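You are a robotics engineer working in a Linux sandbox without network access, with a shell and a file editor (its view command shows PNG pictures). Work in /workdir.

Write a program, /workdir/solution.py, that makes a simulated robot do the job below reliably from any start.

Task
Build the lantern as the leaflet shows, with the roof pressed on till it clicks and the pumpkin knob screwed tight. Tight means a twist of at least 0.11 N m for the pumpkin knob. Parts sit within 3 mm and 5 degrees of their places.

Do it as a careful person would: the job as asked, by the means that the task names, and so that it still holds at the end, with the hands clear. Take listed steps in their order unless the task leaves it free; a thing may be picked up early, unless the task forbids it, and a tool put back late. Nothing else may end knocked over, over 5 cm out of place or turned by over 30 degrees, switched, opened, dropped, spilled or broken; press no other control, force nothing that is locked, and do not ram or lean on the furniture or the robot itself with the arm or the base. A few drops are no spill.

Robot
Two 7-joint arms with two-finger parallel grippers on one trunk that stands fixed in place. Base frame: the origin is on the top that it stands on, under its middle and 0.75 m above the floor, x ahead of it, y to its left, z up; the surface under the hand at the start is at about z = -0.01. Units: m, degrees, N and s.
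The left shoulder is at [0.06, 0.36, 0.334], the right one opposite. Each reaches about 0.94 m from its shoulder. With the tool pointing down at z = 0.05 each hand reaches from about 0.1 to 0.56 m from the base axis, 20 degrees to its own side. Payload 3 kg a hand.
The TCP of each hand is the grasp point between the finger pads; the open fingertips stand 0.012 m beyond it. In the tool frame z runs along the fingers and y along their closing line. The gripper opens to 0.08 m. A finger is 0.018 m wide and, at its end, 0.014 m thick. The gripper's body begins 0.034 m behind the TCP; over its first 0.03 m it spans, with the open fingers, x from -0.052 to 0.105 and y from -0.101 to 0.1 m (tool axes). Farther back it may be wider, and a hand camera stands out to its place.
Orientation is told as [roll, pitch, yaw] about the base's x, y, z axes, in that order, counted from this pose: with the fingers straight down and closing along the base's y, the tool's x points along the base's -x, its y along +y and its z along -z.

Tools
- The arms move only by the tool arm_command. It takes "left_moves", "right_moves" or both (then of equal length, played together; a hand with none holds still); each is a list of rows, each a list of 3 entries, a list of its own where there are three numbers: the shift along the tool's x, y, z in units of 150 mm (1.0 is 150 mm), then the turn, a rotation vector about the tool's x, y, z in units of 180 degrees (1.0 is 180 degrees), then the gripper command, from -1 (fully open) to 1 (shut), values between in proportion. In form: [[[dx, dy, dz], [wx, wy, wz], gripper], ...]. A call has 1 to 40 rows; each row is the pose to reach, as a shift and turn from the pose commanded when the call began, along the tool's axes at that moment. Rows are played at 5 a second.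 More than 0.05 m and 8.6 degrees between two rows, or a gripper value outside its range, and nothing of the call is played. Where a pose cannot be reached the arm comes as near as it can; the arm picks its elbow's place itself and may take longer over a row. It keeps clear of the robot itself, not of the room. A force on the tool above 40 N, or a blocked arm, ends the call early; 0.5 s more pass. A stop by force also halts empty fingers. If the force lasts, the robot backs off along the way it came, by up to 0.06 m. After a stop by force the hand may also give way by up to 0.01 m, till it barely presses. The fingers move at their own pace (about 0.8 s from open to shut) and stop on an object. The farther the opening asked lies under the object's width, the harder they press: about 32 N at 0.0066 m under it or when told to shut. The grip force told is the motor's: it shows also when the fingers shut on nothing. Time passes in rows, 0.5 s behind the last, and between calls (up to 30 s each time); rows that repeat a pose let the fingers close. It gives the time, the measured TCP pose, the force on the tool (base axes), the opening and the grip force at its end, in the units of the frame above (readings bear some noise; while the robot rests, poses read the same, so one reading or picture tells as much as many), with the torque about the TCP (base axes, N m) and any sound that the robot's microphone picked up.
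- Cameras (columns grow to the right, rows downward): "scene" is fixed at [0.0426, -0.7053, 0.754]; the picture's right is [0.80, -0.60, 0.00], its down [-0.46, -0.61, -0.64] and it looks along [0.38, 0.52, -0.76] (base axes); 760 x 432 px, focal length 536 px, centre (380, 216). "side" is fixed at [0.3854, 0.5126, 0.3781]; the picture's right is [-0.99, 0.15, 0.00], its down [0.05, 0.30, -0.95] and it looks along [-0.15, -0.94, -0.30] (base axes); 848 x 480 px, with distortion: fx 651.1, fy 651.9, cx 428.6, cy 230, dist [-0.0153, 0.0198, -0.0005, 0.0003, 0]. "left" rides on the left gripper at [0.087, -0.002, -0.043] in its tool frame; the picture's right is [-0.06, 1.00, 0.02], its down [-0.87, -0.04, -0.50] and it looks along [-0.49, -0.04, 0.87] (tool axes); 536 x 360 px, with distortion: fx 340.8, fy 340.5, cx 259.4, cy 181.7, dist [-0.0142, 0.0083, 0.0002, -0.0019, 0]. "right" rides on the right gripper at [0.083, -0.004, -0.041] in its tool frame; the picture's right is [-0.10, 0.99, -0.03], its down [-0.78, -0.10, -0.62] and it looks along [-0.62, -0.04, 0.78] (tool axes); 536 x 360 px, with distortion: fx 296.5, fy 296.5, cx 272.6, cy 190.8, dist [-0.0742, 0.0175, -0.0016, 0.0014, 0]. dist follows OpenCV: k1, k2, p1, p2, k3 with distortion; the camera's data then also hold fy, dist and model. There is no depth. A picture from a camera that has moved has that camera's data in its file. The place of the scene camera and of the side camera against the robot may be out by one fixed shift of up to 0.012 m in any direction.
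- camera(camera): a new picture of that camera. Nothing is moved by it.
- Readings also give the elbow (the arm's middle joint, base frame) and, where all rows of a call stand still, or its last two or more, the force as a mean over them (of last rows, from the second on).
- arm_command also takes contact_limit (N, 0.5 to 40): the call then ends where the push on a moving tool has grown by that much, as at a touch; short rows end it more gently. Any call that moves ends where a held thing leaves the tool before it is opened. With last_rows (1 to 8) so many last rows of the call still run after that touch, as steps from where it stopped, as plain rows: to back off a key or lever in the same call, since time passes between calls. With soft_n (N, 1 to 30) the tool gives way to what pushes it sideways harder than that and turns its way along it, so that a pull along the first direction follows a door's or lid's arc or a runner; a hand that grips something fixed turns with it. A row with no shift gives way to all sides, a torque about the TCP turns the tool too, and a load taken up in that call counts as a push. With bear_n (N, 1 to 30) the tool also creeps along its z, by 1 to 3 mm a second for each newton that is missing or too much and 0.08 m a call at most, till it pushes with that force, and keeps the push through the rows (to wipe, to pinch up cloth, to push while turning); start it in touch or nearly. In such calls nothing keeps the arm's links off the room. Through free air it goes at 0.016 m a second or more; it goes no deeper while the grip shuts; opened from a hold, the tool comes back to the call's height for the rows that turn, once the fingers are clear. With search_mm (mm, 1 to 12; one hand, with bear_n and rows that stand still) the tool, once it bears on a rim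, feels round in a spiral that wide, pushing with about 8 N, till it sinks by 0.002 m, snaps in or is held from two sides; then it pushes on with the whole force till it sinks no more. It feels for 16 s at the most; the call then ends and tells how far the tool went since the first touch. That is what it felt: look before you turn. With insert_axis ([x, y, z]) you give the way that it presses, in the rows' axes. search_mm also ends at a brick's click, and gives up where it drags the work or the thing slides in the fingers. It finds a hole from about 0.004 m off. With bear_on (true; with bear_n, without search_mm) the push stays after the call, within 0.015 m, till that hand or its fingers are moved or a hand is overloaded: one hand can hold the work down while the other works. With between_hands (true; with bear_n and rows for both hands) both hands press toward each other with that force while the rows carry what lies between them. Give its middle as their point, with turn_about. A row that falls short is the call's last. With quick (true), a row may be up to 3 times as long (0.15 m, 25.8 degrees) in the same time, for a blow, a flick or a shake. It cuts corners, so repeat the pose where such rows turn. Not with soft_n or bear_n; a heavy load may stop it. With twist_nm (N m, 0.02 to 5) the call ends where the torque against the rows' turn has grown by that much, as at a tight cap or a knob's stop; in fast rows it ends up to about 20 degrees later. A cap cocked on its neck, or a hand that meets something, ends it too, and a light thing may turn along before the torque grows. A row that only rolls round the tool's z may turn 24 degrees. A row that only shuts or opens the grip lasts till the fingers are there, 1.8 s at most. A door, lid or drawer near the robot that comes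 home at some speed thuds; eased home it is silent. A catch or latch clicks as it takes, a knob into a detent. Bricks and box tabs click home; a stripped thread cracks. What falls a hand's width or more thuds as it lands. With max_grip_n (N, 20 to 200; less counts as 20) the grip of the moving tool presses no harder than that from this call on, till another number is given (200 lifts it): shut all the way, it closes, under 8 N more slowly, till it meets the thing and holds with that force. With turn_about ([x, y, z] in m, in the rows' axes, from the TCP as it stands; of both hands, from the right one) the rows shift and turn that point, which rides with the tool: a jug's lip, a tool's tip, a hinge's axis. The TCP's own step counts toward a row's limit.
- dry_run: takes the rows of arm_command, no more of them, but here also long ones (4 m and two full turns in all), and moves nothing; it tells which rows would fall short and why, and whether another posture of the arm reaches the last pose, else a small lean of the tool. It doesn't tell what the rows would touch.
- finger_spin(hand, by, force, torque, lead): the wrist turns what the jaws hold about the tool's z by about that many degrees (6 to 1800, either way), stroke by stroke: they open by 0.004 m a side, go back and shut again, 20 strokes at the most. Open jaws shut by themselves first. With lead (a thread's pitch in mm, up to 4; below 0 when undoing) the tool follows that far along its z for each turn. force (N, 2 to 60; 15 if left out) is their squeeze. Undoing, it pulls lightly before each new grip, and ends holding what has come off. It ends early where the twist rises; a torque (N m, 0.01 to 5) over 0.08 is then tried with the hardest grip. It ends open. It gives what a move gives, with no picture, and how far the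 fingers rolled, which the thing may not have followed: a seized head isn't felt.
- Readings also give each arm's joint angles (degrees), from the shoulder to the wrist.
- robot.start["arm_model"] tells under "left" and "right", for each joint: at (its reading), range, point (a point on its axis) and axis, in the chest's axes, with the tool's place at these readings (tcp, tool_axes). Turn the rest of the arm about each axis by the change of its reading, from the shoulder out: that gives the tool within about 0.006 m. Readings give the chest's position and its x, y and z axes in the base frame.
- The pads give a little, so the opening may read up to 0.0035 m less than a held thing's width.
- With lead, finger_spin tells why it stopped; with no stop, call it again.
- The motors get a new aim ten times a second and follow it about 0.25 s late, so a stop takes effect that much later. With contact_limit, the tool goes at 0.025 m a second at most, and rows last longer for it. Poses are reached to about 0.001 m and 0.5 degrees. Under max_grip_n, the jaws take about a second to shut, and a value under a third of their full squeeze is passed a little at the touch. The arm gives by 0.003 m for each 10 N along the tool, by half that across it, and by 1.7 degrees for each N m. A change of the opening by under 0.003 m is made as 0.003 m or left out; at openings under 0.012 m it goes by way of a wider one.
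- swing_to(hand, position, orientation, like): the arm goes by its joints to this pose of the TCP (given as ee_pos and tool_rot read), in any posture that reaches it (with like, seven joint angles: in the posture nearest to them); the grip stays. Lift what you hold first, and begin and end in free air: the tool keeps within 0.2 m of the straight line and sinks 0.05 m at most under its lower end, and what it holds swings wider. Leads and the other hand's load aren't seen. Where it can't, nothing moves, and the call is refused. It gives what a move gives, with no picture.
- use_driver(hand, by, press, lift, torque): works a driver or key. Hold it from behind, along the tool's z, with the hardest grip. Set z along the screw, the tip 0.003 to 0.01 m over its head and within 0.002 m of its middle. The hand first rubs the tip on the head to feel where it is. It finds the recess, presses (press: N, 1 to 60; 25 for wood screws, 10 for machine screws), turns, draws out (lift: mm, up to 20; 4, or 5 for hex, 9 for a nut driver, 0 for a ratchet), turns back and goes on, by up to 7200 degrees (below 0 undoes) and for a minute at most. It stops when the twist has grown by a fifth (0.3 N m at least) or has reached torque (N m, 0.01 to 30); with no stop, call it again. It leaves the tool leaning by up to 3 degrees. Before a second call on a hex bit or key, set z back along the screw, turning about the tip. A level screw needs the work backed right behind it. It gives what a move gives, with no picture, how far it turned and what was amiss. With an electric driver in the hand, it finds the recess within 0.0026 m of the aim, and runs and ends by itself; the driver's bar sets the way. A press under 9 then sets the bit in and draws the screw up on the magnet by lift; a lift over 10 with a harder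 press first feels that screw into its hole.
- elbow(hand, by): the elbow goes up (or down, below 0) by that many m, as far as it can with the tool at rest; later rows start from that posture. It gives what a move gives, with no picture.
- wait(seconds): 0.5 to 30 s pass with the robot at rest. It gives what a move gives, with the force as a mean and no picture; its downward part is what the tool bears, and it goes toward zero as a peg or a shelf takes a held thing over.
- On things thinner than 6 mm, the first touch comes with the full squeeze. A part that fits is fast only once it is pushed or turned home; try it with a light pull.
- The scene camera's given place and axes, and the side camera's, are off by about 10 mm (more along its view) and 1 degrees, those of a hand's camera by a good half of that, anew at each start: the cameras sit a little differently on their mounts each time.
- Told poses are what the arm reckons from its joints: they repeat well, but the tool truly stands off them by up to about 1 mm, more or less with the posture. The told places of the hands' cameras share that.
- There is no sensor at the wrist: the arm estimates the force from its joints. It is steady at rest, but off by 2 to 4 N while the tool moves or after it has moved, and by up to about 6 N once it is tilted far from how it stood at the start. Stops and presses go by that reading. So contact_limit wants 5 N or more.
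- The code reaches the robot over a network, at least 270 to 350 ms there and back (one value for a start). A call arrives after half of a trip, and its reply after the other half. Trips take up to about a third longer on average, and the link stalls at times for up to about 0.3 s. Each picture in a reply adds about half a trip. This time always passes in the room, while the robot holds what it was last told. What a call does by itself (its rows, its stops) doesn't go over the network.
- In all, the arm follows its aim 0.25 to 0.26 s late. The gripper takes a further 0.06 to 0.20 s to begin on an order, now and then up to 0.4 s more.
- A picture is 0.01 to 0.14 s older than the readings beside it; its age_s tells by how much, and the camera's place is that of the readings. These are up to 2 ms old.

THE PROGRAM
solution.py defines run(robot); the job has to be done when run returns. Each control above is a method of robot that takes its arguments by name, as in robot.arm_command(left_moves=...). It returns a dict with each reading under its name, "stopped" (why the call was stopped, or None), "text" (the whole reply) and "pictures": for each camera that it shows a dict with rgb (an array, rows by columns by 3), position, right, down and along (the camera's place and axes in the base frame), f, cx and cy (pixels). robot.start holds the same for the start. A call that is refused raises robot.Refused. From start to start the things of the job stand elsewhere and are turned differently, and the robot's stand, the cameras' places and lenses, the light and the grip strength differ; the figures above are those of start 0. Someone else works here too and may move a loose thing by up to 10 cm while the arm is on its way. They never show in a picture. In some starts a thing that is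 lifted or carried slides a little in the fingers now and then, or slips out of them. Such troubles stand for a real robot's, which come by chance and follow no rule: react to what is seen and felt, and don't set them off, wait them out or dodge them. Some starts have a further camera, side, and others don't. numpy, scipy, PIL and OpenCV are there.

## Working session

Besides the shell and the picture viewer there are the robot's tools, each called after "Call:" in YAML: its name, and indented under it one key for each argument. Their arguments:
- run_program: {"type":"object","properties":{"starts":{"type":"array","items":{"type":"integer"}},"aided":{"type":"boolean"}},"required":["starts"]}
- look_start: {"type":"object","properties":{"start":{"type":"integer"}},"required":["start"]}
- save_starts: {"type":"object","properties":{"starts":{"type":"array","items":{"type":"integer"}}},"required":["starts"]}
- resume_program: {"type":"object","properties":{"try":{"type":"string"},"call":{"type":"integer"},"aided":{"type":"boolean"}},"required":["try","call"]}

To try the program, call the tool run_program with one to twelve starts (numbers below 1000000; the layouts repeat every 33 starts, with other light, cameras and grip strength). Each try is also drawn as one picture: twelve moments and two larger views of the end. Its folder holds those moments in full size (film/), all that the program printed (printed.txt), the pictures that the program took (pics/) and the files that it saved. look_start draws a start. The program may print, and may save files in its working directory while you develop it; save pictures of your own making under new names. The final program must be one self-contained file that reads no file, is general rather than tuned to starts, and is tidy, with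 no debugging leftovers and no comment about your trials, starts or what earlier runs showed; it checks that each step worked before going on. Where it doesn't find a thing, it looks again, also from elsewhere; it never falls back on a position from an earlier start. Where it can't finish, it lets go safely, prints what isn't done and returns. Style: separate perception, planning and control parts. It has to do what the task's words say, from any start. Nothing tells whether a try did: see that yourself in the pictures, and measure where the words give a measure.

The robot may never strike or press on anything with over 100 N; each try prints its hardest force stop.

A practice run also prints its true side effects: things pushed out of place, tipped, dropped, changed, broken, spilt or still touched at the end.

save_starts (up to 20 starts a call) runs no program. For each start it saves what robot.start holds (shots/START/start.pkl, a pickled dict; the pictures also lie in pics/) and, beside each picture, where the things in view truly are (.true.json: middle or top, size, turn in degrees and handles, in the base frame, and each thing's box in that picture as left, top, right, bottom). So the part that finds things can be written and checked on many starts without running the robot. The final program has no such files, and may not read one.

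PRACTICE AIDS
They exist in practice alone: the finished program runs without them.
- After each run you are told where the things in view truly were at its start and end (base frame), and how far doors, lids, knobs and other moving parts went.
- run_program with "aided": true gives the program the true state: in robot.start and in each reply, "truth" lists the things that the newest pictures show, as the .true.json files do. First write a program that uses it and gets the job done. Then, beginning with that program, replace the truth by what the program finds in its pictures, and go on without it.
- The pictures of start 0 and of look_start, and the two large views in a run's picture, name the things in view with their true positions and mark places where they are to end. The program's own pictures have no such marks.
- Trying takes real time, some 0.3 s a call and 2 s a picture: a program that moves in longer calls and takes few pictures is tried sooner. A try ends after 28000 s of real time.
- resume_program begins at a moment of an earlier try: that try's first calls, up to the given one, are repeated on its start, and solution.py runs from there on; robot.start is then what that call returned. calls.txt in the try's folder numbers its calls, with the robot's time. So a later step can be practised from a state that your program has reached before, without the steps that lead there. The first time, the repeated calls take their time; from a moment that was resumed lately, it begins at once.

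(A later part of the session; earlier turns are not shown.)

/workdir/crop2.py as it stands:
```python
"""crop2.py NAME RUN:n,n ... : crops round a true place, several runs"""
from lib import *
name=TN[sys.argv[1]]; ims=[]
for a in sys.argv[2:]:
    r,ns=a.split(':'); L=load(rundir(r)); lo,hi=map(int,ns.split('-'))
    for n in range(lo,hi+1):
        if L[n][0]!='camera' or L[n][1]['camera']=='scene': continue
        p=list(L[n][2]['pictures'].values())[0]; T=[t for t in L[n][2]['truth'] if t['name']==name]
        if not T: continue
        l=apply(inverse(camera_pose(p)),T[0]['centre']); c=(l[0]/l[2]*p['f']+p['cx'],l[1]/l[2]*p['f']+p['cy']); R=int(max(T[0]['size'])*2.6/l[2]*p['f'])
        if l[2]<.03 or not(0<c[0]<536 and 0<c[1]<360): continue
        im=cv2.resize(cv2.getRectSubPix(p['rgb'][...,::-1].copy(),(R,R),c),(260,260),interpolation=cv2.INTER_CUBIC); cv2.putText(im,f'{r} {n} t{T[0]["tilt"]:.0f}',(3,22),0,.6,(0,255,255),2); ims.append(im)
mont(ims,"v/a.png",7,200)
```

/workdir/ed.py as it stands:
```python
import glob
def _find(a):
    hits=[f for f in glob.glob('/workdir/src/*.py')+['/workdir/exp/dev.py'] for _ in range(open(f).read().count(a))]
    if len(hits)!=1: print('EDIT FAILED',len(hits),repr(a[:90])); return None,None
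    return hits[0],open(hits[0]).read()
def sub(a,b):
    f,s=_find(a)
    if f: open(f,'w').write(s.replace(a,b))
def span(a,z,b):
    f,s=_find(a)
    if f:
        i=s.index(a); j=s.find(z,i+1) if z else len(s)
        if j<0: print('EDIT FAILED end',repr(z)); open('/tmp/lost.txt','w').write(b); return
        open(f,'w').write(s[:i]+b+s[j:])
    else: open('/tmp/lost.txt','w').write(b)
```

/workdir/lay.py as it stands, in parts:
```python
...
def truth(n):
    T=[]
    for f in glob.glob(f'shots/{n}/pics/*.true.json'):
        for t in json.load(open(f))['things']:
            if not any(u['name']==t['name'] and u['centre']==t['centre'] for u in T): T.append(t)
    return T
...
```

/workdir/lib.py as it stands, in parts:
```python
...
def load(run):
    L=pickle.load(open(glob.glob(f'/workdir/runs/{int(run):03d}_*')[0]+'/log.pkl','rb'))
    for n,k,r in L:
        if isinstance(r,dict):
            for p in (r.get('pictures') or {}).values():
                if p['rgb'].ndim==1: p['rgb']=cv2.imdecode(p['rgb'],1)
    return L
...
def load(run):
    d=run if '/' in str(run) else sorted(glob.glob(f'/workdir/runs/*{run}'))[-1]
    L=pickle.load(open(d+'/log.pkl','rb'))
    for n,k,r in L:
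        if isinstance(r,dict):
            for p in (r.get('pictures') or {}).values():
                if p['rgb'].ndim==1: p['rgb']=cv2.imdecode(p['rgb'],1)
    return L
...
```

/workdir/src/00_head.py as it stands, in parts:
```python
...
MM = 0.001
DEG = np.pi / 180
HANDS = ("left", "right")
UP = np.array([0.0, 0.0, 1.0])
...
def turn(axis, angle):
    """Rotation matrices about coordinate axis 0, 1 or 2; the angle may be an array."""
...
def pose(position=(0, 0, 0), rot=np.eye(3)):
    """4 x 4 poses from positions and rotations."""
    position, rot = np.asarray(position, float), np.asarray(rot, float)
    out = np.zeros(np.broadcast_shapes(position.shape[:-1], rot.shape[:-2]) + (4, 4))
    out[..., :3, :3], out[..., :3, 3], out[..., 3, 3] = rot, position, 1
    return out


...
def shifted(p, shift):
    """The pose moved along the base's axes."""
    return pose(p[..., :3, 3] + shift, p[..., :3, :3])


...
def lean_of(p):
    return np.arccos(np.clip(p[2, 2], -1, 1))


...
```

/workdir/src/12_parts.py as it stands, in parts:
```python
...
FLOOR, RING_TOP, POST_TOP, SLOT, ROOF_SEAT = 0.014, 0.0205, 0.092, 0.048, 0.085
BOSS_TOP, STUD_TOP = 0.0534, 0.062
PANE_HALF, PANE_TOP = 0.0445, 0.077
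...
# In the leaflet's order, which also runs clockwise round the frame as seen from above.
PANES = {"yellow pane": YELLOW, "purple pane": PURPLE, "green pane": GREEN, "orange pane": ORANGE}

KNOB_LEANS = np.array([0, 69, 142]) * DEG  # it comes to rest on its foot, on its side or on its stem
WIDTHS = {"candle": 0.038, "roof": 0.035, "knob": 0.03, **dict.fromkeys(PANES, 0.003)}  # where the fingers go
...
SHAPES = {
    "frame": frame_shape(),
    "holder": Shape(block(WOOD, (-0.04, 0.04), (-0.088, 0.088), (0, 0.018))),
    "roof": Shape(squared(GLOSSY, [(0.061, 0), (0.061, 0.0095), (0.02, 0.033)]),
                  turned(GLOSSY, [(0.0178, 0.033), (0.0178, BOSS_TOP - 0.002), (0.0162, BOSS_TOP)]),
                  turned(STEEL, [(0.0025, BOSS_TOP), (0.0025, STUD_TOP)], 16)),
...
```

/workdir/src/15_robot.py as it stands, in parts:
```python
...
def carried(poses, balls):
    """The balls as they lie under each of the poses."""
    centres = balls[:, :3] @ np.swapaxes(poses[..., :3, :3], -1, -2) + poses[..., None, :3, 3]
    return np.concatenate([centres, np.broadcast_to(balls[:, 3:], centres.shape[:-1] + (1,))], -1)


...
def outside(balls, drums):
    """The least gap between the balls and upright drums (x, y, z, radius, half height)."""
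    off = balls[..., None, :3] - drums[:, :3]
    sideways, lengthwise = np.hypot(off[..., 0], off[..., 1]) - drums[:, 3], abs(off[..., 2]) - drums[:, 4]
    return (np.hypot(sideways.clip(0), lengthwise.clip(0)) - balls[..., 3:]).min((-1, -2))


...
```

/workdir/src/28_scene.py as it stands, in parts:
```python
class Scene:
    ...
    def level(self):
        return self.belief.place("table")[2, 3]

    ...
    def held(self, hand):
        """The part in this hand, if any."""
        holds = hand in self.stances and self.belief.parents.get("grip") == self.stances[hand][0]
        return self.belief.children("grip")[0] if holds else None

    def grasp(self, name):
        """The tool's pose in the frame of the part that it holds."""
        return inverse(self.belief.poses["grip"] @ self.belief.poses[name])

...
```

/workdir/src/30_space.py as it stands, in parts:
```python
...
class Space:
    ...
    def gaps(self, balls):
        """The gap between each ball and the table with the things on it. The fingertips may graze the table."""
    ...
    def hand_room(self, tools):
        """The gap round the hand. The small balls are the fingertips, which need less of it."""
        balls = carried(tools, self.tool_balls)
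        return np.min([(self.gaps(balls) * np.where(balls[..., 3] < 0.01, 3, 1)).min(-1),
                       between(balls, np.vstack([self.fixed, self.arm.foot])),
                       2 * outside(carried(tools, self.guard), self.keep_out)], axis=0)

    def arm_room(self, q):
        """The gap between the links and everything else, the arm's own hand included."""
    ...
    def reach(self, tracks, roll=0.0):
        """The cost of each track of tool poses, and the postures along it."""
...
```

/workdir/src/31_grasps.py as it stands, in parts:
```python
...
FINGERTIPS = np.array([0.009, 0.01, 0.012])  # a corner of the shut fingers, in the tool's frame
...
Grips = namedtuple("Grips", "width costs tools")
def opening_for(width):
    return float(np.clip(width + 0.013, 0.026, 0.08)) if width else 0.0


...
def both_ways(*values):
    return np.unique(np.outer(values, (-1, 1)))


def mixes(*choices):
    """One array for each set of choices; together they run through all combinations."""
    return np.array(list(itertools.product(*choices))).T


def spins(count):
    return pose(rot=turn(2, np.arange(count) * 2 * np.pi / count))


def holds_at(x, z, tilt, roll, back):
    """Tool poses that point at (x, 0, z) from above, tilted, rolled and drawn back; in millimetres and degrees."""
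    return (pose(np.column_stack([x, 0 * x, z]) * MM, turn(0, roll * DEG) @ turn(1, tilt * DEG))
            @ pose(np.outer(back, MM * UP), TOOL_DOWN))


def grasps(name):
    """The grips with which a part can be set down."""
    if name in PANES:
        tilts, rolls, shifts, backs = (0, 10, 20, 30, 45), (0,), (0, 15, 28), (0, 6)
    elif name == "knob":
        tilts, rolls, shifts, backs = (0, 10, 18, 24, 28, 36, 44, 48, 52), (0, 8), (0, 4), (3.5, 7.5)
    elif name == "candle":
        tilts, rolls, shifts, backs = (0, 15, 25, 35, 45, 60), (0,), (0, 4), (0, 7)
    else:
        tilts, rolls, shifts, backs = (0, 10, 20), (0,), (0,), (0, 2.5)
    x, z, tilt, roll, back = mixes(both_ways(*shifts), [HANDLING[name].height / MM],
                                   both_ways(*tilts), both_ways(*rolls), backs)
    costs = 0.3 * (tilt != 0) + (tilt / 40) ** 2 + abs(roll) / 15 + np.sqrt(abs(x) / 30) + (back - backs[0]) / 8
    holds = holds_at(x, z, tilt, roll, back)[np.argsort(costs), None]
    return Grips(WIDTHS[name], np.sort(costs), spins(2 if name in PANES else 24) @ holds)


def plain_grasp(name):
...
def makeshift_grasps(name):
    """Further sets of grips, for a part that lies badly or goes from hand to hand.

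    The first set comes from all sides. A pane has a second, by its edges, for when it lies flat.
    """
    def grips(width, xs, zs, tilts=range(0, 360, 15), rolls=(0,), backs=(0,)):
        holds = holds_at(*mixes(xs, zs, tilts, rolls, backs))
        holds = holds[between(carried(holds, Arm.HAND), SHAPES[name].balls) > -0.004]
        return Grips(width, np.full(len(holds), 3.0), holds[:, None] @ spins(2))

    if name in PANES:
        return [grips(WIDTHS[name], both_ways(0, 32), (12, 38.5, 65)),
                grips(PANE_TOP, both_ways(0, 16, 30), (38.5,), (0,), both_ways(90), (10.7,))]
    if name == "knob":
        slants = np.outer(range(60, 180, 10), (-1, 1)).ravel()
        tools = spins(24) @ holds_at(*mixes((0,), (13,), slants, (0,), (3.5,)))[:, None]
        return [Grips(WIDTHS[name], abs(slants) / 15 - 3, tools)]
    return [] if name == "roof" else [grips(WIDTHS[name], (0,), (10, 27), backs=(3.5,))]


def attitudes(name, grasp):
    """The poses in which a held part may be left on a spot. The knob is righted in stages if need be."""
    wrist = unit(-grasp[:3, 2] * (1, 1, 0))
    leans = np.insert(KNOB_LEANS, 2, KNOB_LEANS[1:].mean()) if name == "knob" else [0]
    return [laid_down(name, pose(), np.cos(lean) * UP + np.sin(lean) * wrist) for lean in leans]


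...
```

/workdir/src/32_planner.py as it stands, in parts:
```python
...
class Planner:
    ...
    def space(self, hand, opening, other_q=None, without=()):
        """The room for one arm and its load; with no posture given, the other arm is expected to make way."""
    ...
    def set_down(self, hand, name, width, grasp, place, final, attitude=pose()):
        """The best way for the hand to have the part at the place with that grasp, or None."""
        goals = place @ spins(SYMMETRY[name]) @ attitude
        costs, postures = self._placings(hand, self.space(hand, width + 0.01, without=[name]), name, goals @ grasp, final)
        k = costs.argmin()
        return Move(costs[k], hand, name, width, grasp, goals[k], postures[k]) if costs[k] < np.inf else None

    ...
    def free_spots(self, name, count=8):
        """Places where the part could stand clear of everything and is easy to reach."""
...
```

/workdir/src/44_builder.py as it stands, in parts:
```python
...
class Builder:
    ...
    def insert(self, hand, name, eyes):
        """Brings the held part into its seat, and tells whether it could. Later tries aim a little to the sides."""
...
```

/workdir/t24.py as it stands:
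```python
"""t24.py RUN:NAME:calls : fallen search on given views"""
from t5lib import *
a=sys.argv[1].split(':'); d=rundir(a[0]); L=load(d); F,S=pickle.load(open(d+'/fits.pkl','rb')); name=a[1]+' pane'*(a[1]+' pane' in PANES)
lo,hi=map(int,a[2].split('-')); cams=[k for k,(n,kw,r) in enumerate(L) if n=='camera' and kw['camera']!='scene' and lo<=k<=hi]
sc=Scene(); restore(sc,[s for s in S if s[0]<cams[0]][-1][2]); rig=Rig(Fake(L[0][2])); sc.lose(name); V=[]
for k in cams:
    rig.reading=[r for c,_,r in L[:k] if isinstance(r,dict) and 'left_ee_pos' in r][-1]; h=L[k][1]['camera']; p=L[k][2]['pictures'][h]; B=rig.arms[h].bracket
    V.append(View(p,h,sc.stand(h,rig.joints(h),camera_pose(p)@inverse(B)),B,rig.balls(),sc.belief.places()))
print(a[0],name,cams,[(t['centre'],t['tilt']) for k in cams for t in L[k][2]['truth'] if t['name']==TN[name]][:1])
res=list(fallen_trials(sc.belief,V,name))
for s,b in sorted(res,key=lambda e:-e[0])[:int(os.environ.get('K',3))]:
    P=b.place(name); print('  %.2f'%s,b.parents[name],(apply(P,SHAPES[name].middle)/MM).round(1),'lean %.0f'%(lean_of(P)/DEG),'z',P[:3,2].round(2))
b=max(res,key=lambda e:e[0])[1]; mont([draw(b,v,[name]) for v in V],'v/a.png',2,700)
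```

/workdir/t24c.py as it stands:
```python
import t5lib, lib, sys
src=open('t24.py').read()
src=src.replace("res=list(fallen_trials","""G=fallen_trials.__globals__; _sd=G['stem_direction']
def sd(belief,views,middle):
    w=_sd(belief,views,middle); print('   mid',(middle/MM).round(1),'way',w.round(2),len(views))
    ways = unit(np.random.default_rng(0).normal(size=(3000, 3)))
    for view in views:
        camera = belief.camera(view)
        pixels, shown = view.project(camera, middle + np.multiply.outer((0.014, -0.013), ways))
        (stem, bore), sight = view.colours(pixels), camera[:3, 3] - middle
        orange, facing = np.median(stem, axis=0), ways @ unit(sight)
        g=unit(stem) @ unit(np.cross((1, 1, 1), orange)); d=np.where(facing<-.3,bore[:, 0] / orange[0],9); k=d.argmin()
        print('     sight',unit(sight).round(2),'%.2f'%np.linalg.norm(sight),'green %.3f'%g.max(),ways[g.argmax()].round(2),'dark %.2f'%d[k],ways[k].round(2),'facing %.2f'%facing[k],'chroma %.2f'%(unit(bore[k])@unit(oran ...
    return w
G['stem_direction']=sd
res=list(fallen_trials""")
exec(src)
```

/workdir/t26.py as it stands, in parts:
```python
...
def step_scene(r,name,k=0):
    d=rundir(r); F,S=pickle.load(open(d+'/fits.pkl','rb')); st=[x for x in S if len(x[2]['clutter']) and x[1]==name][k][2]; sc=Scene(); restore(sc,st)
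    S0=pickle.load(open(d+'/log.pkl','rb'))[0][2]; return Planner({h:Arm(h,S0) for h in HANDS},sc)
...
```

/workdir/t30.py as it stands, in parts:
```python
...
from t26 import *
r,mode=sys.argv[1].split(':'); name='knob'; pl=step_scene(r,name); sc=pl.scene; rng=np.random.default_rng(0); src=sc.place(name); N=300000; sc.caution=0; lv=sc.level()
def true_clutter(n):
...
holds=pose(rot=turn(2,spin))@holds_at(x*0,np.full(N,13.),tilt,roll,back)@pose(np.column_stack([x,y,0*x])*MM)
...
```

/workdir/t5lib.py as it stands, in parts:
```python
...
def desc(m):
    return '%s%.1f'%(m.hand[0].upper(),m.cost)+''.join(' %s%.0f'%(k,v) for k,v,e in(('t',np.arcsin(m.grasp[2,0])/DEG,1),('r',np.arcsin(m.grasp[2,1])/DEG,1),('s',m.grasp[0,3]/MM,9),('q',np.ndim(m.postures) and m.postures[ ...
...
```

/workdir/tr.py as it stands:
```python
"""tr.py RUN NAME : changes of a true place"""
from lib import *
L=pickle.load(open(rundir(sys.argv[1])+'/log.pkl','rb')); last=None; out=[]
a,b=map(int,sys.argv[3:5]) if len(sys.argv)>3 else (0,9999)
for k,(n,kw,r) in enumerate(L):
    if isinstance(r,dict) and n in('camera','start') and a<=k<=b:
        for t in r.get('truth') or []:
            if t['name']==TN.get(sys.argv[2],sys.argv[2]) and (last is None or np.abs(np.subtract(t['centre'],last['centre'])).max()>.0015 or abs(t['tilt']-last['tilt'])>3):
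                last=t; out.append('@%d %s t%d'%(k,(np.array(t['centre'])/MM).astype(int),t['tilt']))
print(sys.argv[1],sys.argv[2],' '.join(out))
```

```bash
cd /workdir && cat > t31.py <<'EOF'
"""t31.py RUN:mode : dense stem pinches"""
exec(open('t30.py').read().split("y=rng.uniform")[0])
N=100000
tilt,roll,spin,x=rng.uniform(-70,70,N),rng.uniform(-45,45,N),rng.uniform(0,2*np.pi,N),rng.uniform(-1,1,N)
H=pose(rot=turn(2,spin))@holds_at(0*x,np.full(N,24.5),tilt,roll,np.full(N,12.))
cx=np.where(abs(tilt)<6,7*x,-np.sign(H[:,2,0])*7); holds=H@pose(np.outer(-cx*MM,(1,0,0)))
for hand in HANDS:
    op=.012; sp=pl.space(hand,op,without=[name]); idx=np.arange(N)
    g=np.concatenate([outside(carried(h,sp.guard),sp.keep_out) for h in np.array_split(src@holds[idx],40)]); idx=idx[g>.001]
    hr=np.concatenate([sp.hand_room(h) for h in np.array_split(src@holds[idx],30)]); n0=len(idx); idx=idx[hr>.002][:2500]; hr=hr[hr>.002]
    cost,P=sp.reach((src@holds[idx])[:,None]) if len(idx) else (np.zeros(0),0)
    print(r,mode,hand,op,'guard',n0,'hand',len(hr),'reach',np.isfinite(cost).sum())
    for lo,hi in ((0,8),(8,16),(16,25),(25,45)):
      c=np.where((abs(roll[idx])>=lo)&(abs(roll[idx])<hi),cost,np.inf)
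      for k in np.argsort(c)[:min(2,np.isfinite(c).sum())]: i=idx[k]; print('   n %d cost %.1f tilt %.0f roll %.0f room %.1f arm %.1f'%(np.isfinite(c).sum(),cost[k],tilt[i],roll[i],hr[k]/MM,sp.arm_room(P[k,-1])/MM),(P[k,-1]/DEG).round(),(src@holds[i])[:3,2].round(2),(src@holds[i])[:3,0].round(2))
EOF
N=20 ./par t31.py 41_115:t 41_115:m
```

```text
41_115 t left 0.012 guard 26886 hand 1 reach 0
41_115 t right 0.012 guard 26886 hand 0 reach 0
41_115 m left 0.012 guard 26886 hand 79 reach 0
41_115 m right 0.012 guard 26886 hand 48 reach 37
   n 1 cost 3.9 tilt -21 roll 13 room 2.1 arm 36.5 [ -31.   27.   16. -163.  131.  202.   61.] [-0.42 -0.05 -0.91] [ 0.82 -0.45 -0.35]
   n 16 cost 3.9 tilt -25 roll 20 room 4.1 arm 34.1 [ -29.   32.   16. -158.  134.  208.   65.] [-0.52 -0.09 -0.85] [ 0.75 -0.52 -0.4 ]
   n 16 cost 3.9 tilt -24 roll 18 room 2.3 arm 40.0 [ -23.   31.   11. -160.  135.  205.   61.] [-0.49 -0.11 -0.87] [ 0.8  -0.46 -0.39]
   n 20 cost 3.7 tilt -36 roll 33 room 2.2 arm 20.1 [ -61.   14.   29. -172.  -54.  130. -123.] [-0.7  -0.2  -0.68] [ 0.65 -0.58 -0.5 ]
   n 20 cost 3.7 tilt -10 roll -30 room 3.3 arm 36.8 [ -23.   32.   11. -158.  133.  207.  -51.] [-0.5  -0.13 -0.86] [-0.    0.99 -0.15]
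```

```bash
cd /workdir && cat src/26_relief.py; cat > t32.py <<'EOF'
from t26 import *
for r in sys.argv[1:]:
    pl=step_scene(r,'candle'); sc=pl.scene; C=sc.clutter; out=[]
    for t in truth(int(r.split('_')[1])%33):
        if t['name'] in('skeleton arm','skeleton leg','limb holder'):
            near=np.linalg.norm(C[:,:2]-t['centre'][:2],axis=1)<.025
            out.append('%s %.0f:'%(t['name'][-6:],(t['foot_top_z'][1]+.006)/MM)+'/'.join('%.0f'%((C[near&(C[:,3]<=c),2].max(initial=sc.level())-sc.level())/MM) for c in (0,.3,1)))
    print(r,' | '.join(out))
EOF
python3 t32.py 41_49 41_82 41_115 41_43 41_53
```

```text
def texture(view):
    """The picture at half size with its shading taken out."""
    small = cv2.pyrDown(view.light) ** (1 / GAMMA)
    return small - cv2.GaussianBlur(small, (0, 0), 3)


def stereo_points(belief, view, partners, levels):
    """The view's edges in space, where two partner views agree on their height."""
    def pooled(a, b):
        return cv2.blur(cv2.transform(a * b, np.ones((1, 3))), (7, 7))

    camera, pixels, own = belief.camera(view), view.grid(2), texture(view)
    half, energy = np.diag([0.5, 0.5, 1.0]), pooled(own, own)
    rays = camera[:3, :3] @ np.linalg.inv(half @ view.lens)
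    match = np.zeros((len(partners) + 1, len(levels)) + own.shape[:2], np.float32)
    for k, partner in enumerate(partners):
        there, image = belief.camera(partner), texture(partner)
        for i, z in enumerate(levels):
            plane = np.eye(3) + np.outer(camera[:3, 3] - there[:3, 3], UP) / (z - camera[2, 3])
            moved = cv2.warpPerspective(image, half @ partner.lens @ there[:3, :3].T @ plane @ rays,
                                        own.shape[1::-1], flags=cv2.INTER_LINEAR | cv2.WARP_INVERSE_MAP)
            match[k, i] = 2 * pooled(own, moved) / (energy + pooled(moved, moved) + 0.001)
    match = np.sort(match, axis=0)[-2:].mean(0)
    heights, top = levels[match.argmax(0)], match.max(0)
    rival = np.where(abs(levels[:, None, None] - heights) > 0.025, match, -1).max(0)
    slope = np.sqrt((np.array(np.gradient(own, axis=(0, 1))) ** 2).sum((0, 3)))
    free = sample(cv2.erode(view.robot_depth, np.ones((5, 5))), pixels / view.COARSE, cv2.INTER_NEAREST) > 1
    sure = (top > 0.7) & (rival < top - 0.15) & free & (slope > 0.4 * cv2.dilate(slope, np.ones((11, 11))))
    return view.on_level(camera, pixels[sure], heights[sure, None])


def find_board(points, level, rng):
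    """The largest leaning board among the points: (points on all of its face, which points it explains)."""
    trios = points[rng.integers(len(points), size=(600, 1)).repeat(3, 1)]
    trios[:, 1:] = points[cKDTree(points).query(trios[:, 1:] + rng.normal(0, 0.06, (600, 2, 3)))[1]]
    normals = unit(np.cross(trios[:, 1] - trios[:, 0], trios[:, 2] - trios[:, 0]))
    close = abs(points @ normals.T - (normals * trios[:, 0]).sum(1)) < 0.004
    on = close[:, (close.sum(0) * (abs(abs(normals[:, 2]) - 0.6) < 0.15)).argmax()]
    for _ in range(3):
        if on.sum() < 80:
            return None
        middle = points[on].mean(0)
        normal = np.linalg.svd(points[on] - middle, full_matrices=False)[2][2]
        across = unit(np.cross(normal, UP))
        side, off = (points - middle) @ across, abs((points - middle) @ normal)
        marks = np.sort(side[off < 0.005])
        run = max(np.split(marks, np.flatnonzero(np.diff(marks) > 0.07) + 1), key=len)
        on = (off < 0.005) & (side >= run[0]) & (side <= run[-1])
    nearby = (off < 0.02) & (side > run[0] - 0.01) & (side < run[-1] + 0.01)
    if np.ptp(run) < 0.1 or on.sum() < 0.6 * nearby.sum() or abs(normal[2]) > 0.8:
        return None
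    rise = np.cross(normal, across)
    sides, heights = np.meshgrid(np.arange(run[0], run[-1], 0.008), np.arange(level, TALLEST, 0.007))
    face = middle + sides.reshape(-1, 1) * across + (heights.reshape(-1, 1) - middle[2]) * rise / rise[2]
    return face, nearby


def map_clutter(belief, views, robot_balls, rng):
    """Points on all that stands on the table besides the parts and the robot.

    Leaflets are completed to their full height. Other things are drawn out to twice the height that is seen,
    since thin rods on top of them may have been missed: a fourth column tells how far a point is drawn out.
    """
    level = belief.place("table")[2, 3]
    levels = level + 0.5 - 1 / np.linspace(1 / 0.51, 1 / (0.5 - TALLEST), 90)
    points = np.vstack([stereo_points(belief, view, [v for v in views[max(k - 2, 0):k + 3]
                                                     if v is not view and v.hand == view.hand], levels)
                        for k, view in enumerate(views)])
    points = points[points[:, 2] > level + 0.007]
    points = points[cKDTree(points).query(points, 12)[0][:, -1] < 0.012]
    points = thinned(points, 0.005)
    points = points[between(np.pad(points, ((0, 0), (0, 1)))[:, None], robot_balls) > 0.025]
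    for part in belief.children("table"):
        local, shape = apply(inverse(belief.place(part)), points), group_of(belief, part)[1]
        points = points[((local < shape.low - 0.018) | (local > shape.high + 0.018)).any(1)]
    faces = []
    while len(points) > 150 and (board := find_board(points, level, rng)):
        faces.append(board[0])
        points = points[~board[1]]
    columns = np.vstack([np.insert(points + np.outer(points[:, 2] - level, UP) * share, 3, share, axis=1)
                         for share in np.linspace(-0.5, 1, 7)])
    return np.vstack([np.insert(face, 3, 0, axis=1) for face in faces] + [thinned(columns, 0.008)])


41_49 on arm 137:111/139/222 | on arm 137:124/155/247 | holder 70:124/155/247 | on leg 86:83/103/165 | on leg 86:83/103/165
41_82 on arm 137:83/110/175 | on arm 137:124/155/256 | holder 70:124/155/256 | on leg 86:83/97/165 | on leg 86:83/103/165
41_115 on arm 137:88/110/175 | on arm 137:128/160/256 | holder 70:128/160/256 | on leg 86:83/103/165 | on leg 86:83/103/165
41_43 
41_53 on arm 143:128/160/264 | on arm 143:128/160/264 | holder 75:128/160/264 | on leg 92:83/103/165
```

```bash
cd /workdir && ./seg 41_82 557 563 'camera|wait|update|find|STEP|None|neither|dry_run|left' | cut -c1-200; python3 tr.py 41_82 knob 489 1130 | cut -c1-900;  ./seg 41_115 512 530 'camera|wait|update|find|STEP|None|neither|dry_run|left' | cut -c1-150; python3 tr.py 41_115 knob 405 700 | cut -c1-600; ./dg 41 | grep start82 | sed 's/!neither hand has room to get the knob to its seat/N/g' | cut -c560-1800
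```

```text
PLAN shove [('right' 'knob' 6.6 0 [-7.0 -5.0 46.0] [-0.4 -0.4 -0.8] [86 82 -63 -172 83 88 9])]
#558 go R [0.0196 -0.5563 0.1972] [39.3 41.8 -77.7] q [-109 -10 -5 156 12 88 -26] F [3.7 -0.3 2.9] 0.27 g 0.0 22.5
#559 sw R [-0.078 -0.7303 0.1671] [21.7 28.8 -137.4] q [-55 6 -67 142 38 64 -5] dq 1 F [2.5 2.5 0.9] -0.31 g 0.0 22.9
#560 sw R [-0.0235 -0.7287 0.1205] [-6.4 14.5 -133.2] q [-16 33 -82 146 44 56 -3] dq 2 F [0.5 0.7 -1.3] -0.04 g 0.0 22.6
#561 sw R [0.0643 -0.782 0.2212] [-20.3 -16.7 -111.6] q [ 21 62 -97 150 50 50 -2] dq 2 F [-0.5 -1.3 -1.0] -0.09 g 0.0 22.6
#562 sw R [0.1832 -0.5706 0.1314] [-17.9 16.3 -101.1] q [ 52 60 -95 163 55 78 -3] dq 6 F [-1.2 -2.1 0.2] -0.02 g 0.0032 0.0 {'stopped': 'stopped (right hand): the force on the tool passed its limit at
Setback: a swing fell short: stopped (right hand): the force on the tool passed its limit at 54 N (the readings are from after the stop); the commanded pose is now the measured one
PLAN shove [('right' 'knob' 6.6 0 [-7.0 -5.0 46.0] [-0.4 -0.4 -0.8] [86 82 -63 -172 83 88 9])]
#563 go R [0.1831 -0.571 0.1314] [-18.0 16.4 -101.2] q [ 52 60 -95 163 55 78 -3] F [-1.5 -1.6 0.7] -0.02 g 0.0 0.0
41_82 knob @489 [ 139 -473   10] t0 @545 [ 140 -466   10] t0 @652 [ 152 -432   11] t69 @686 [ 165 -433   11] t90 @718 [ 183 -427    8] t141 @753 [ 190 -423    8] t142 @789 [ 195 -413    8] t142 @853 [ 359 -130   52] t140 @860 [ 358 -132    8] t142 @886 [ 359 -131   53] t138 @893 [ 356 -131    8] t142 @921 [ 360 -131   54] t139 @928 [ 356 -131    8] t142 @956 [ 360 -130   54] t139 @963 [ 357 -131    8] t142 @991 [ 359 -130   54] t138 @998 [ 358 -134    8] t142 @1024 [ 359 -131   53] t136 @1031 [ 358 -132    8] t142 @1059 [ 359 -131   54] t139 @1066 [ 359 -132    8] t142 @1093 [ 360 -130   53] t140 @1100 [ 359 -132    8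] t142 @1126 [ 360 -131   53] t140
#512 sw R [0.3291 -0.4355 0.1829] [-9.7 41.0 -38.5] q [-28 -5 10 148 4 78 14] dq 0 F [0.7 -0.5 1.2] 0.19 g 0.0 28.3
#513 sw R [0.2149 -0.4599 0.0883] [-40.7 48.7 -45.1] q [-14 11 -2 157 -18 71 25] dq 1 F [1.2 -1.9 2.6] 0.07 g 0.0 28.8
PLAN shove [('right' 'knob' 6.7 0 [-10.0 -0.0 46.0] [-0.3 0.7 -0.6] [-37 13 5 -169 -40 127 29])]
#516 go R [0.215 -0.4598 0.0884] [-40.6 48.6 -45.0] q [-14 11 -2 157 -18 71 25] F [1.3 -1.9 2.5] 0.08 g 0.0 28.7
#517 sw R [0.205 -0.4764 0.0951] [-31.0 45.7 -33.3] q [-34 4 13 163 -24 66 21] dq 2 F [0.9 -0.2 1.6] 0.07 g 0.0 28.7
#521 go R [0.1606 -0.4818 0.0614] [-31.0 45.6 -33.4] q [-36 9 9 167 -33 57 26] F [1.5 -1.1 1.1] -0.01 g 0.0 28.5
#524 go R [0.137 -0.4846 0.0437] [-30.9 45.7 -33.3] q [ 64 47 -57 169 38 52 -27] F [0.0 -1.3 1.1] 0.13 g 0.0 28.7
#525 go R [0.1369 -0.4846 0.0437] [-30.9 45.7 -33.3] q [ 64 47 -57 169 38 52 -27] F [0.1 -1.3 1.1] 0.12 g 0.0 28.4
#526 go R [0.1374 -0.4848 0.0431] [-31.0 45.4 -33.3] q [ 80 71 -57 166 61 72 -43] F [-0.1 -0.5 4.9] 0.16 g 0.0 28.9
#527 go R [0.1405 -0.4833 0.044] [-29.8 44.5 -32.3] q [ 91 86 -57 165 70 88 -50] F [-1.5 -1.6 7.3] 0.15 g 0.0 28.5 {'stopped': 'stopped in row 2 (righ
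#528 go R [0.1403 -0.4826 0.0439] [-29.7 44.6 -32.3] q [ 90 85 -57 165 70 87 -49] F [-2.1 -0.7 8.3] 0.16 g 0.0 28.5 {'hardest press of base trunk or a
#529 go R [0.1831 -0.4401 0.0412] [-29.6 44.4 -32.2] q [ 94 82 -62 160 65 91 -41] F [0.4 -1.0 2.1] 0.04 g 0.0 28.6 {'hardest press of base trunk or ar
#530 go R [0.1831 -0.4402 0.0412] [-29.6 44.4 -32.2] q [ 94 82 -62 160 65 91 -41] F [0.4 -1.0 2.1] 0.04 g 0.0 28.3 {'hardest press of base trunk or ar
41_115 knob @405 [ 139 -473   12] t0 @540 [ 150 -468   14] t44 @578 [ 165 -468   13] t90 @617 [ 180 -462   10] t142
 hold of the knob@812 ref@841 Not fitted: knob@1130
```

```bash
cd /workdir && ./seg 41_82 855 925 'camera|wait|update|STEP|None\]|neither|dry_run|swing|arm_command' | cut -c1-200; K=2 N=40 ./par t24c.py 41_82:knob:858-864 41_82:knob:866-874 | grep -A2 -E "^4|\] 2$|table" | cut -c1-170; python3 crop2.py knob 41_82:858-910
```

```text
find knob [0.83 0.79 0.75 0.72]
find knob [0.93 0.92 0.84 0.83]
find knob [0.89 0.89 0.8 0.8 ]
find knob [0.92 0.91 0.91 0.91]
41_82 knob [860, 863] [([0.358, -0.132, 0.008], 142)]
   mid [ 358.1 -131.3    8.8] way [-0.5  -0.42 -0.76] 2
     sight [-0.08  0.5   0.86] 0.37 green 0.009 [ 0.7  -0.07 -0.71] dark 0.43 [-0.5  -0.38 -0.78] facing -0.82 chroma 0.98
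     sight [0.25 0.   0.97] 0.37 green 0.014 [-0.46  0.2  -0.86] dark 0.38 [-0.44 -0.46 -0.77] facing -0.86 chroma 0.97
   mid [ 358.6 -131.6   10.8] way [-0.46 -0.46 -0.76] 2
     sight [-0.08  0.51  0.86] 0.37 green 0.005 [0.5  0.67 0.55] dark 0.41 [-0.44 -0.46 -0.77] facing -0.86 chroma 0.97
     sight [0.25 0.   0.97] 0.37 green 0.015 [-0.41  0.17 -0.89] dark 0.39 [-0.44 -0.46 -0.77] facing -0.86 chroma 0.98
   mid [ 566.8 -403.5   10.6] way [ 0.22 -0.54  0.81] 2
     sight [-0.39  0.76  0.52] 0.61 green 0.063 [ 0.64 -0.73  0.25] dark 0.64 [-0.31 -0.04 -0.95] facing -0.40 chroma 1.00
     sight [-0.24  0.59  0.77] 0.47 green 0.001 [ 0.56  0.16 -0.81] dark 1.00 [ 0.24 -0.93 -0.29] facing -0.83 chroma 1.00
   mid [ 564.3 -403.5    9.3] way [ 0.32 -0.84  0.43] 2
     sight [-0.39  0.76  0.52] 0.61 green 0.062 [0.4  0.05 0.91] dark 0.61 [ 0.38 -0.67  0.64] facing -0.32 chroma 1.00
     sight [-0.24  0.59  0.77] 0.47 green 0.003 [-0.84  0.22 -0.5 ] dark 0.99 [ 0.99 -0.02 -0.12] facing -0.34 chroma 1.00
   mid [ 555.1 -382.7   23.8] way [ 0.39 -0.81  0.45] 2
     sight [-0.23  0.58  0.78] 0.44 green 0.005 [-0.83 -0.54  0.16] dark 0.95 [ 0.86  0.34 -0.39] facing -0.31 chroma 1.00
     sight [-0.39  0.76  0.52] 0.58 green 0.063 [0.22 0.19 0.96] dark 0.61 [ 0.46 -0.64  0.62] facing -0.34 chroma 1.00
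  0.83 table [ 357.8 -132.     8.2] lean 143 z [-0.42 -0.43 -0.8 ]
  0.79 table [ 357.7 -132.     8.2] lean 143 z [-0.45 -0.41 -0.79]
41_82 knob [866, 869] [([0.358, -0.132, 0.008], 142)]
   mid [ 359.1 -131.8   11.2] way [-0.37 -0.41 -0.84] 2
     sight [-0.49  0.16  0.86] 0.18 green 0.015 [-0.15  0.03  0.99] dark 0.52 [-0.37 -0.33 -0.87] facing -0.61 chroma 0.99
     sight [ 0.25 -0.01  0.97] 0.18 green 0.017 [-0.58 -0.76 -0.29] dark 0.15 [-0.43 -0.38 -0.82] facing -0.89 chroma 0.95
   mid [ 359.1 -131.8   11.1] way [-0.37 -0.41 -0.84] 2
     sight [-0.49  0.16  0.86] 0.18 green 0.015 [ 0.8  -0.29 -0.53] dark 0.52 [-0.37 -0.33 -0.87] facing -0.61 chroma 0.99
     sight [ 0.25 -0.01  0.97] 0.18 green 0.017 [-0.58 -0.76 -0.29] dark 0.15 [-0.43 -0.38 -0.82] facing -0.89 chroma 0.95
--
  0.93 table [ 358.1 -132.4    8.9] lean 144 z [-0.39 -0.44 -0.81]
  0.93 table [ 358.1 -132.4    8.8] lean 144 z [-0.38 -0.44 -0.81]
```

View /workdir/v/a.png

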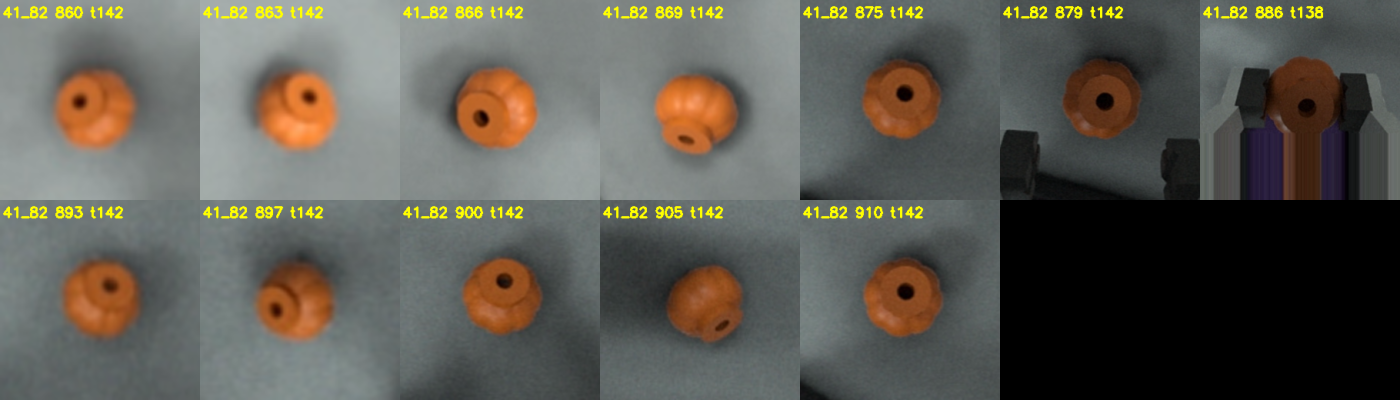

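```bash
cd /workdir && ./seg 41_82 869 890 'camera|wait|STEP|neither|dry_run|swing' | cut -c1-200; cat > /tmp/t.py <<'EOF'
from t26 import *
F,S=pickle.load(open('runs/041_start82/fits.pkl','rb')); ks=[x[0] for x in S if x[1]=='knob']; k=[i for i,n in enumerate(ks) if 878<n<886][0]
pl=step_scene('41_82','knob',k); sc=pl.scene; g=sc.grasp('knob'); print(g.round(3)); h=[h for h in HANDS if sc.held(h)][0]
for A in attitudes('knob',g):
    print(round(lean_of(A)/DEG),(A@g)[:3,2].round(2),((A@g)[:3,3]/MM).round(1),desc(pl.set_down(h,'knob',.03,g,pl.free_spots('knob')[0],False,A)))
EOF
PYTHONPATH=. python3 /tmp/t.py
```

```text
find knob [0.93 0.92 0.84 0.83]
PLAN knob [('left' 'knob' 6.7 30 [2.0 -0.0 10.0] [-0.6 0.0 0.8] [-64 37 5 -118 4 154 68]) None]
#870 go L [0.4909 0.3599 0.5388] [0.0 -5.1 -0.1] q [ 0 -25 0 115 0 85 0] F [1.5 1.7 0.5] -0.15 g 0.0432 0.1
update frame=29/79~49 holder=4/21~17 purple=25/27~2 *knob=47/47~0
#877 go L [0.3567 -0.134 0.0426] [0.2 5.0 -132.3] q [ 66 33 -6 119 -3 29 -69] F [0.2 2.2 1.9] -0.16 g 0.0432 0.1
update frame=5/30~25 *knob=58/64~4
#880 go L [0.3588 -0.132 0.0133] [0.2 5.0 -132.3] q [ 65 37 -6 118 -3 26 -69] F [0.7 1.6 1.1] -0.21 g 0.0432 0.1
#881 go L [0.3588 -0.132 0.0134] [0.2 5.0 -132.3] q [ 65 37 -6 118 -3 26 -69] F [0.7 1.6 1.1] -0.22 g 0.0297 28.9
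#882 go L [0.3541 -0.1359 0.0981] [0.2 5.1 -132.3] q [ 67 26 -7 120 -3 35 -69] F [0.5 2.2 0.9] -0.22 g 0.0297 28.7
update holder=6/16~10 *knob=36/43~1
#887 go L [0.3597 -0.1302 0.0183] [0.0 1.8 -135.1] q [ 61 36 -2 119 -1 25 -75] F [0.3 1.6 1.0] -0.11 g 0.0297 29.1
#888 go L [0.3597 -0.1306 0.0137] [0.0 1.8 -135.1] q [ 61 37 -2 119 -1 25 -75] F [0.4 0.6 0.4] -0.19 g 0.0297 29.5
#889 go L [0.3597 -0.1306 0.0136] [0.0 1.8 -135.1] q [ 61 37 -2 119 -1 25 -75] F [0.5 0.6 0.7] -0.17 g 0.0428 0.1
#890 go L [0.3583 -0.1311 0.0737] [0.0 1.8 -135.1] q [ 61 29 -2 121 -2 31 -74] F [-0.3 2.8 0.5] -0.21 g 0.0428 0.1Traceback (most recent call last):
  File "/tmp/t.py", line 1, in <module>
    from t26 import *
  File "/workdir/t26.py", line 2, in <module>
    from t5lib import *
  File "/workdir/t5lib.py", line 1, in <module>
    import lib; from lib import *
    ^^^^^^^^^^
  File "/workdir/lib.py", line 3, in <module>
    for f in sorted(glob.glob('/workdir/src/*.py')): exec(compile(open(f).read(),f,'exec'))
                                                     ~~~~^^^^^^^^^^^^^^^^^^^^^^^^^^^^^^^^^^
  File "/workdir/src/00_head.py", line 10, in <module>
    import cv2
ModuleNotFoundError: No module named 'cv2'
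```

```bash
cd /workdir && cat > /tmp/e.py <<'EOF'
from ed import *
span('''        slants = np.outer(range(60, 180, 10)''','''    return [] if name == "roof"''','''        slants = np.array(sorted(both_ways(*range(60, 180, 10)), key=lambda slant: abs(slant - 14)))
        tools = spins(24) @ holds_at(*mixes((0,), (13,), slants, (0,), (5,)))[:, None]
        return [Grips(WIDTHS[name], (abs(slants - 14) / 80) ** 3, tools)]
''')
sub('''    leans = np.insert(KNOB_LEANS, 2, KNOB_LEANS[1:].mean()) if name == "knob" else [0]
''','''    leans = [0, *np.linspace(*KNOB_LEANS[1:], 8)] if name == "knob" else [0]
''')
sub('''    holds = holds_at(x, z, tilt, roll, back)[np.argsort(costs), None]
''','''    holds = holds_at(x, z, tilt, roll, back)[np.argsort(costs), None]
    lowest = holds[..., 2, 3] - abs(holds[..., 2, :3]) @ (FINGERTIPS + (0, opening_for(WIDTHS[name]) / 2 + 0.004, 0))
    holds = shifted(holds, (ROOF_TOP * (name == "roof") + 0.0018 - lowest[..., None]).clip(0) * UP)
''')
sub('BOSS_TOP, STUD_TOP = 0.0534, 0.062','ROOF_TOP, BOSS_TOP, STUD_TOP = 0.033, 0.0534, 0.062')
sub('(0.02, 0.033)]),','(0.02, ROOF_TOP)]),')
sub('[(0.0178, 0.033),','[(0.0178, ROOF_TOP),')
EOF
PYTHONPATH=. python3 /tmp/e.py; cat > t33.py <<'EOF'
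"""t33.py RUN:mode : raking the knob with a pane"""
exec(open('t30.py').read().split("y=rng.uniform")[0].replace("step_scene(r,name)","step_scene(r,'orange pane')"))
N=40000; pane='orange pane'; k0=src[:3,3]
x,tilt,back=rng.choice([-28,-15,0,15,28],N),rng.choice([-45,-30,-20,-10,0,10,20,30,45],N),rng.choice([0,6],N)
G=spins(2)[rng.integers(2,size=N)]@holds_at(x,np.full(N,65.),tilt,0*x,back)
bear,lean,theta,cx=rng.choice(np.arange(-22.5,91,22.5),N),rng.uniform(-30,30,N),rng.uniform(-60,60,N),rng.choice([-36,-20,0,20,36],N)
P=pose(k0+.014*UP,turn(2,(bear-90)*DEG)@turn(0,lean*DEG)@turn(1,theta*DEG))@pose(-np.column_stack([cx,np.full(N,23),np.full(N,8)])*MM)
low=carried(P,np.pad(SHAPES[pane].solids[0].corners,((0,0),(0,1))))[...,2].min(-1)-lv
way=turn(2,bear*DEG)[:,:,0]; T=P@G
for hand in HANDS:
    sp=pl.space(hand,.003,without=[pane,'knob']); idx=np.flatnonzero(low>.001)
    idx=idx[np.concatenate([sp.gaps(carried(shifted(p,.004*UP),SHAPES[pane].balls)).min(-1) for p in np.array_split(P[idx],20)])>0]
    hr=np.concatenate([sp.hand_room(h) for h in np.array_split(T[idx],30)]); n0=len(idx); o=np.argsort(-hr)[:1200]; o=o[hr[o]>.002]; idx=idx[o]; hr=hr[o]
    tr=np.stack([shifted(T[idx],.05*UP),shifted(T[idx],.08*way[idx]),shifted(T[idx],.04*way[idx]),T[idx]],1)
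    cost,Q=sp.reach(tr) if len(idx) else (np.zeros(0),0)
    print(r,mode,hand,'pane',n0,'hand',len(hr),'reach',np.isfinite(cost).sum())
    for k in np.argsort(cost)[:min(4,np.isfinite(cost).sum())]: i=idx[k]; print('   cost %.1f x %d tilt %d back %d bear %d lean %.0f theta %.0f cx %d room %.1f arm %.1f'%(cost[k],x[i],tilt[i],back[i],bear[i],lean[i],theta[i],cx[i],hr[k]/MM,sp.arm_room(Q[k,-1])/MM),(Q[k,-1]/DEG).round(),T[i,:3,2].round(2),(T[i,:3,3]/MM).round())
EOF
N=20 ./par t33.py 41_115:t 41_115:m 41_115:c 41_86:c
```

```text
41_115 t left pane 2483 hand 46 reach 0
41_115 t right pane 2483 hand 42 reach 1
   cost 3.6 x -28 tilt 10 back 0 bear 45 lean -22 theta 35 cx 36 room 7.3 arm 38.3 [-107.  -52.   98. -171.   44.  103.  -19.] [-0.69  0.31 -0.66] [ 132. -454.   97.]
41_115 m left pane 2881 hand 283 reach 0
41_115 m right pane 2881 hand 275 reach 38
   cost 0.7 x -15 tilt 10 back 6 bear 67 lean -24 theta 44 cx 36 room 20.7 arm 34.8 [ -27.    4.   -1. -167.  -20.  113.   25.] [-0.84  0.09 -0.53] [ 151. -468.   94.]
   cost 1.0 x 0 tilt 0 back 6 bear 67 lean -25 theta 52 cx 36 room 14.5 arm 27.5 [ -26.    7.   -2. -164.  -22.  116.   26.] [-0.82  0.06 -0.56] [ 167. -479.   82.]
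   cost 1.0 x -15 tilt 20 back 6 bear 45 lean -25 theta 30 cx 36 room 19.4 arm 29.7 [ -38.    2.   -0. -168.  -11.  115.   29.] [-0.73  0.36 -0.58] [ 141. -459.   93.]
   cost 1.1 x 28 tilt 30 back 6 bear 67 lean -29 theta 15 cx 20 room 15.9 arm 40.0 [ -20.    5.   -6. -168.  -27.  123.   33.] [-0.78 -0.04 -0.62] [ 167. -479.   73.]
41_115 c left pane 2596 hand 205 reach 0
41_115 c right pane 2596 hand 199 reach 15
   cost 1.5 x -15 tilt 10 back 6 bear 67 lean -24 theta 44 cx 36 room 9.6 arm 34.8 [ -27.    4.   -1. -167.  -20.  113.   25.] [-0.84  0.09 -0.53] [ 151. -468.   94.]
   cost 1.6 x 28 tilt 30 back 6 bear 67 lean -29 theta 15 cx 20 room 10.6 arm 40.0 [ -20.    5.   -6. -168.  -27.  123.   33.] [-0.78 -0.04 -0.62] [ 167. -479.   73.]
   cost 1.7 x 0 tilt 0 back 6 bear 67 lean -25 theta 52 cx 36 room 7.5 arm 27.5 [ -26.    7.   -2. -164.  -22.  116.   26.] [-0.82  0.06 -0.56] [ 167. -479.   82.]
   cost 1.9 x 0 tilt 20 back 0 bear 67 lean -29 theta 28 cx 20 room 8.7 arm 40.0 [ -25.    5.   -2. -169.  -25.  121.   33.] [-0.81 -0.01 -0.58] [ 151. -471.   75.]
41_86 c left pane 5356 hand 538 reach 0
41_86 c right pane 5356 hand 556 reach 94
   cost 0.8 x 15 tilt 10 back 6 bear 45 lean -22 theta 45 cx 36 room 26.5 arm 22.5 [ -53.   10.    1. -166.  -21.  118.   25.] [-0.73  0.42 -0.53] [ 100. -494.   71.]
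   cost 0.9 x -28 tilt 0 back 6 bear 22 lean -11 theta 51 cx 36 room 22.6 arm 40.0 [ -71.   -3.    1. -171.  -10.  116.   11.] [-0.41  0.68 -0.61] [  76. -484.  100.]
   cost 1.0 x 0 tilt 45 back 6 bear 22 lean -9 theta 6 cx 0 room 22.1 arm 40.0 [ -72.    4.   -1. -170.  -12.  123.   10.] [-0.39  0.67 -0.63] [  69. -487.   72.]
   cost 1.0 x 28 tilt 45 back 6 bear 45 lean -24 theta -6 cx -36 room 34.6 arm 40.0 [ -49.   -1.    0. -171.  -26.  126.   29.] [-0.67  0.23 -0.71] [ 126. -512.   80.]
```

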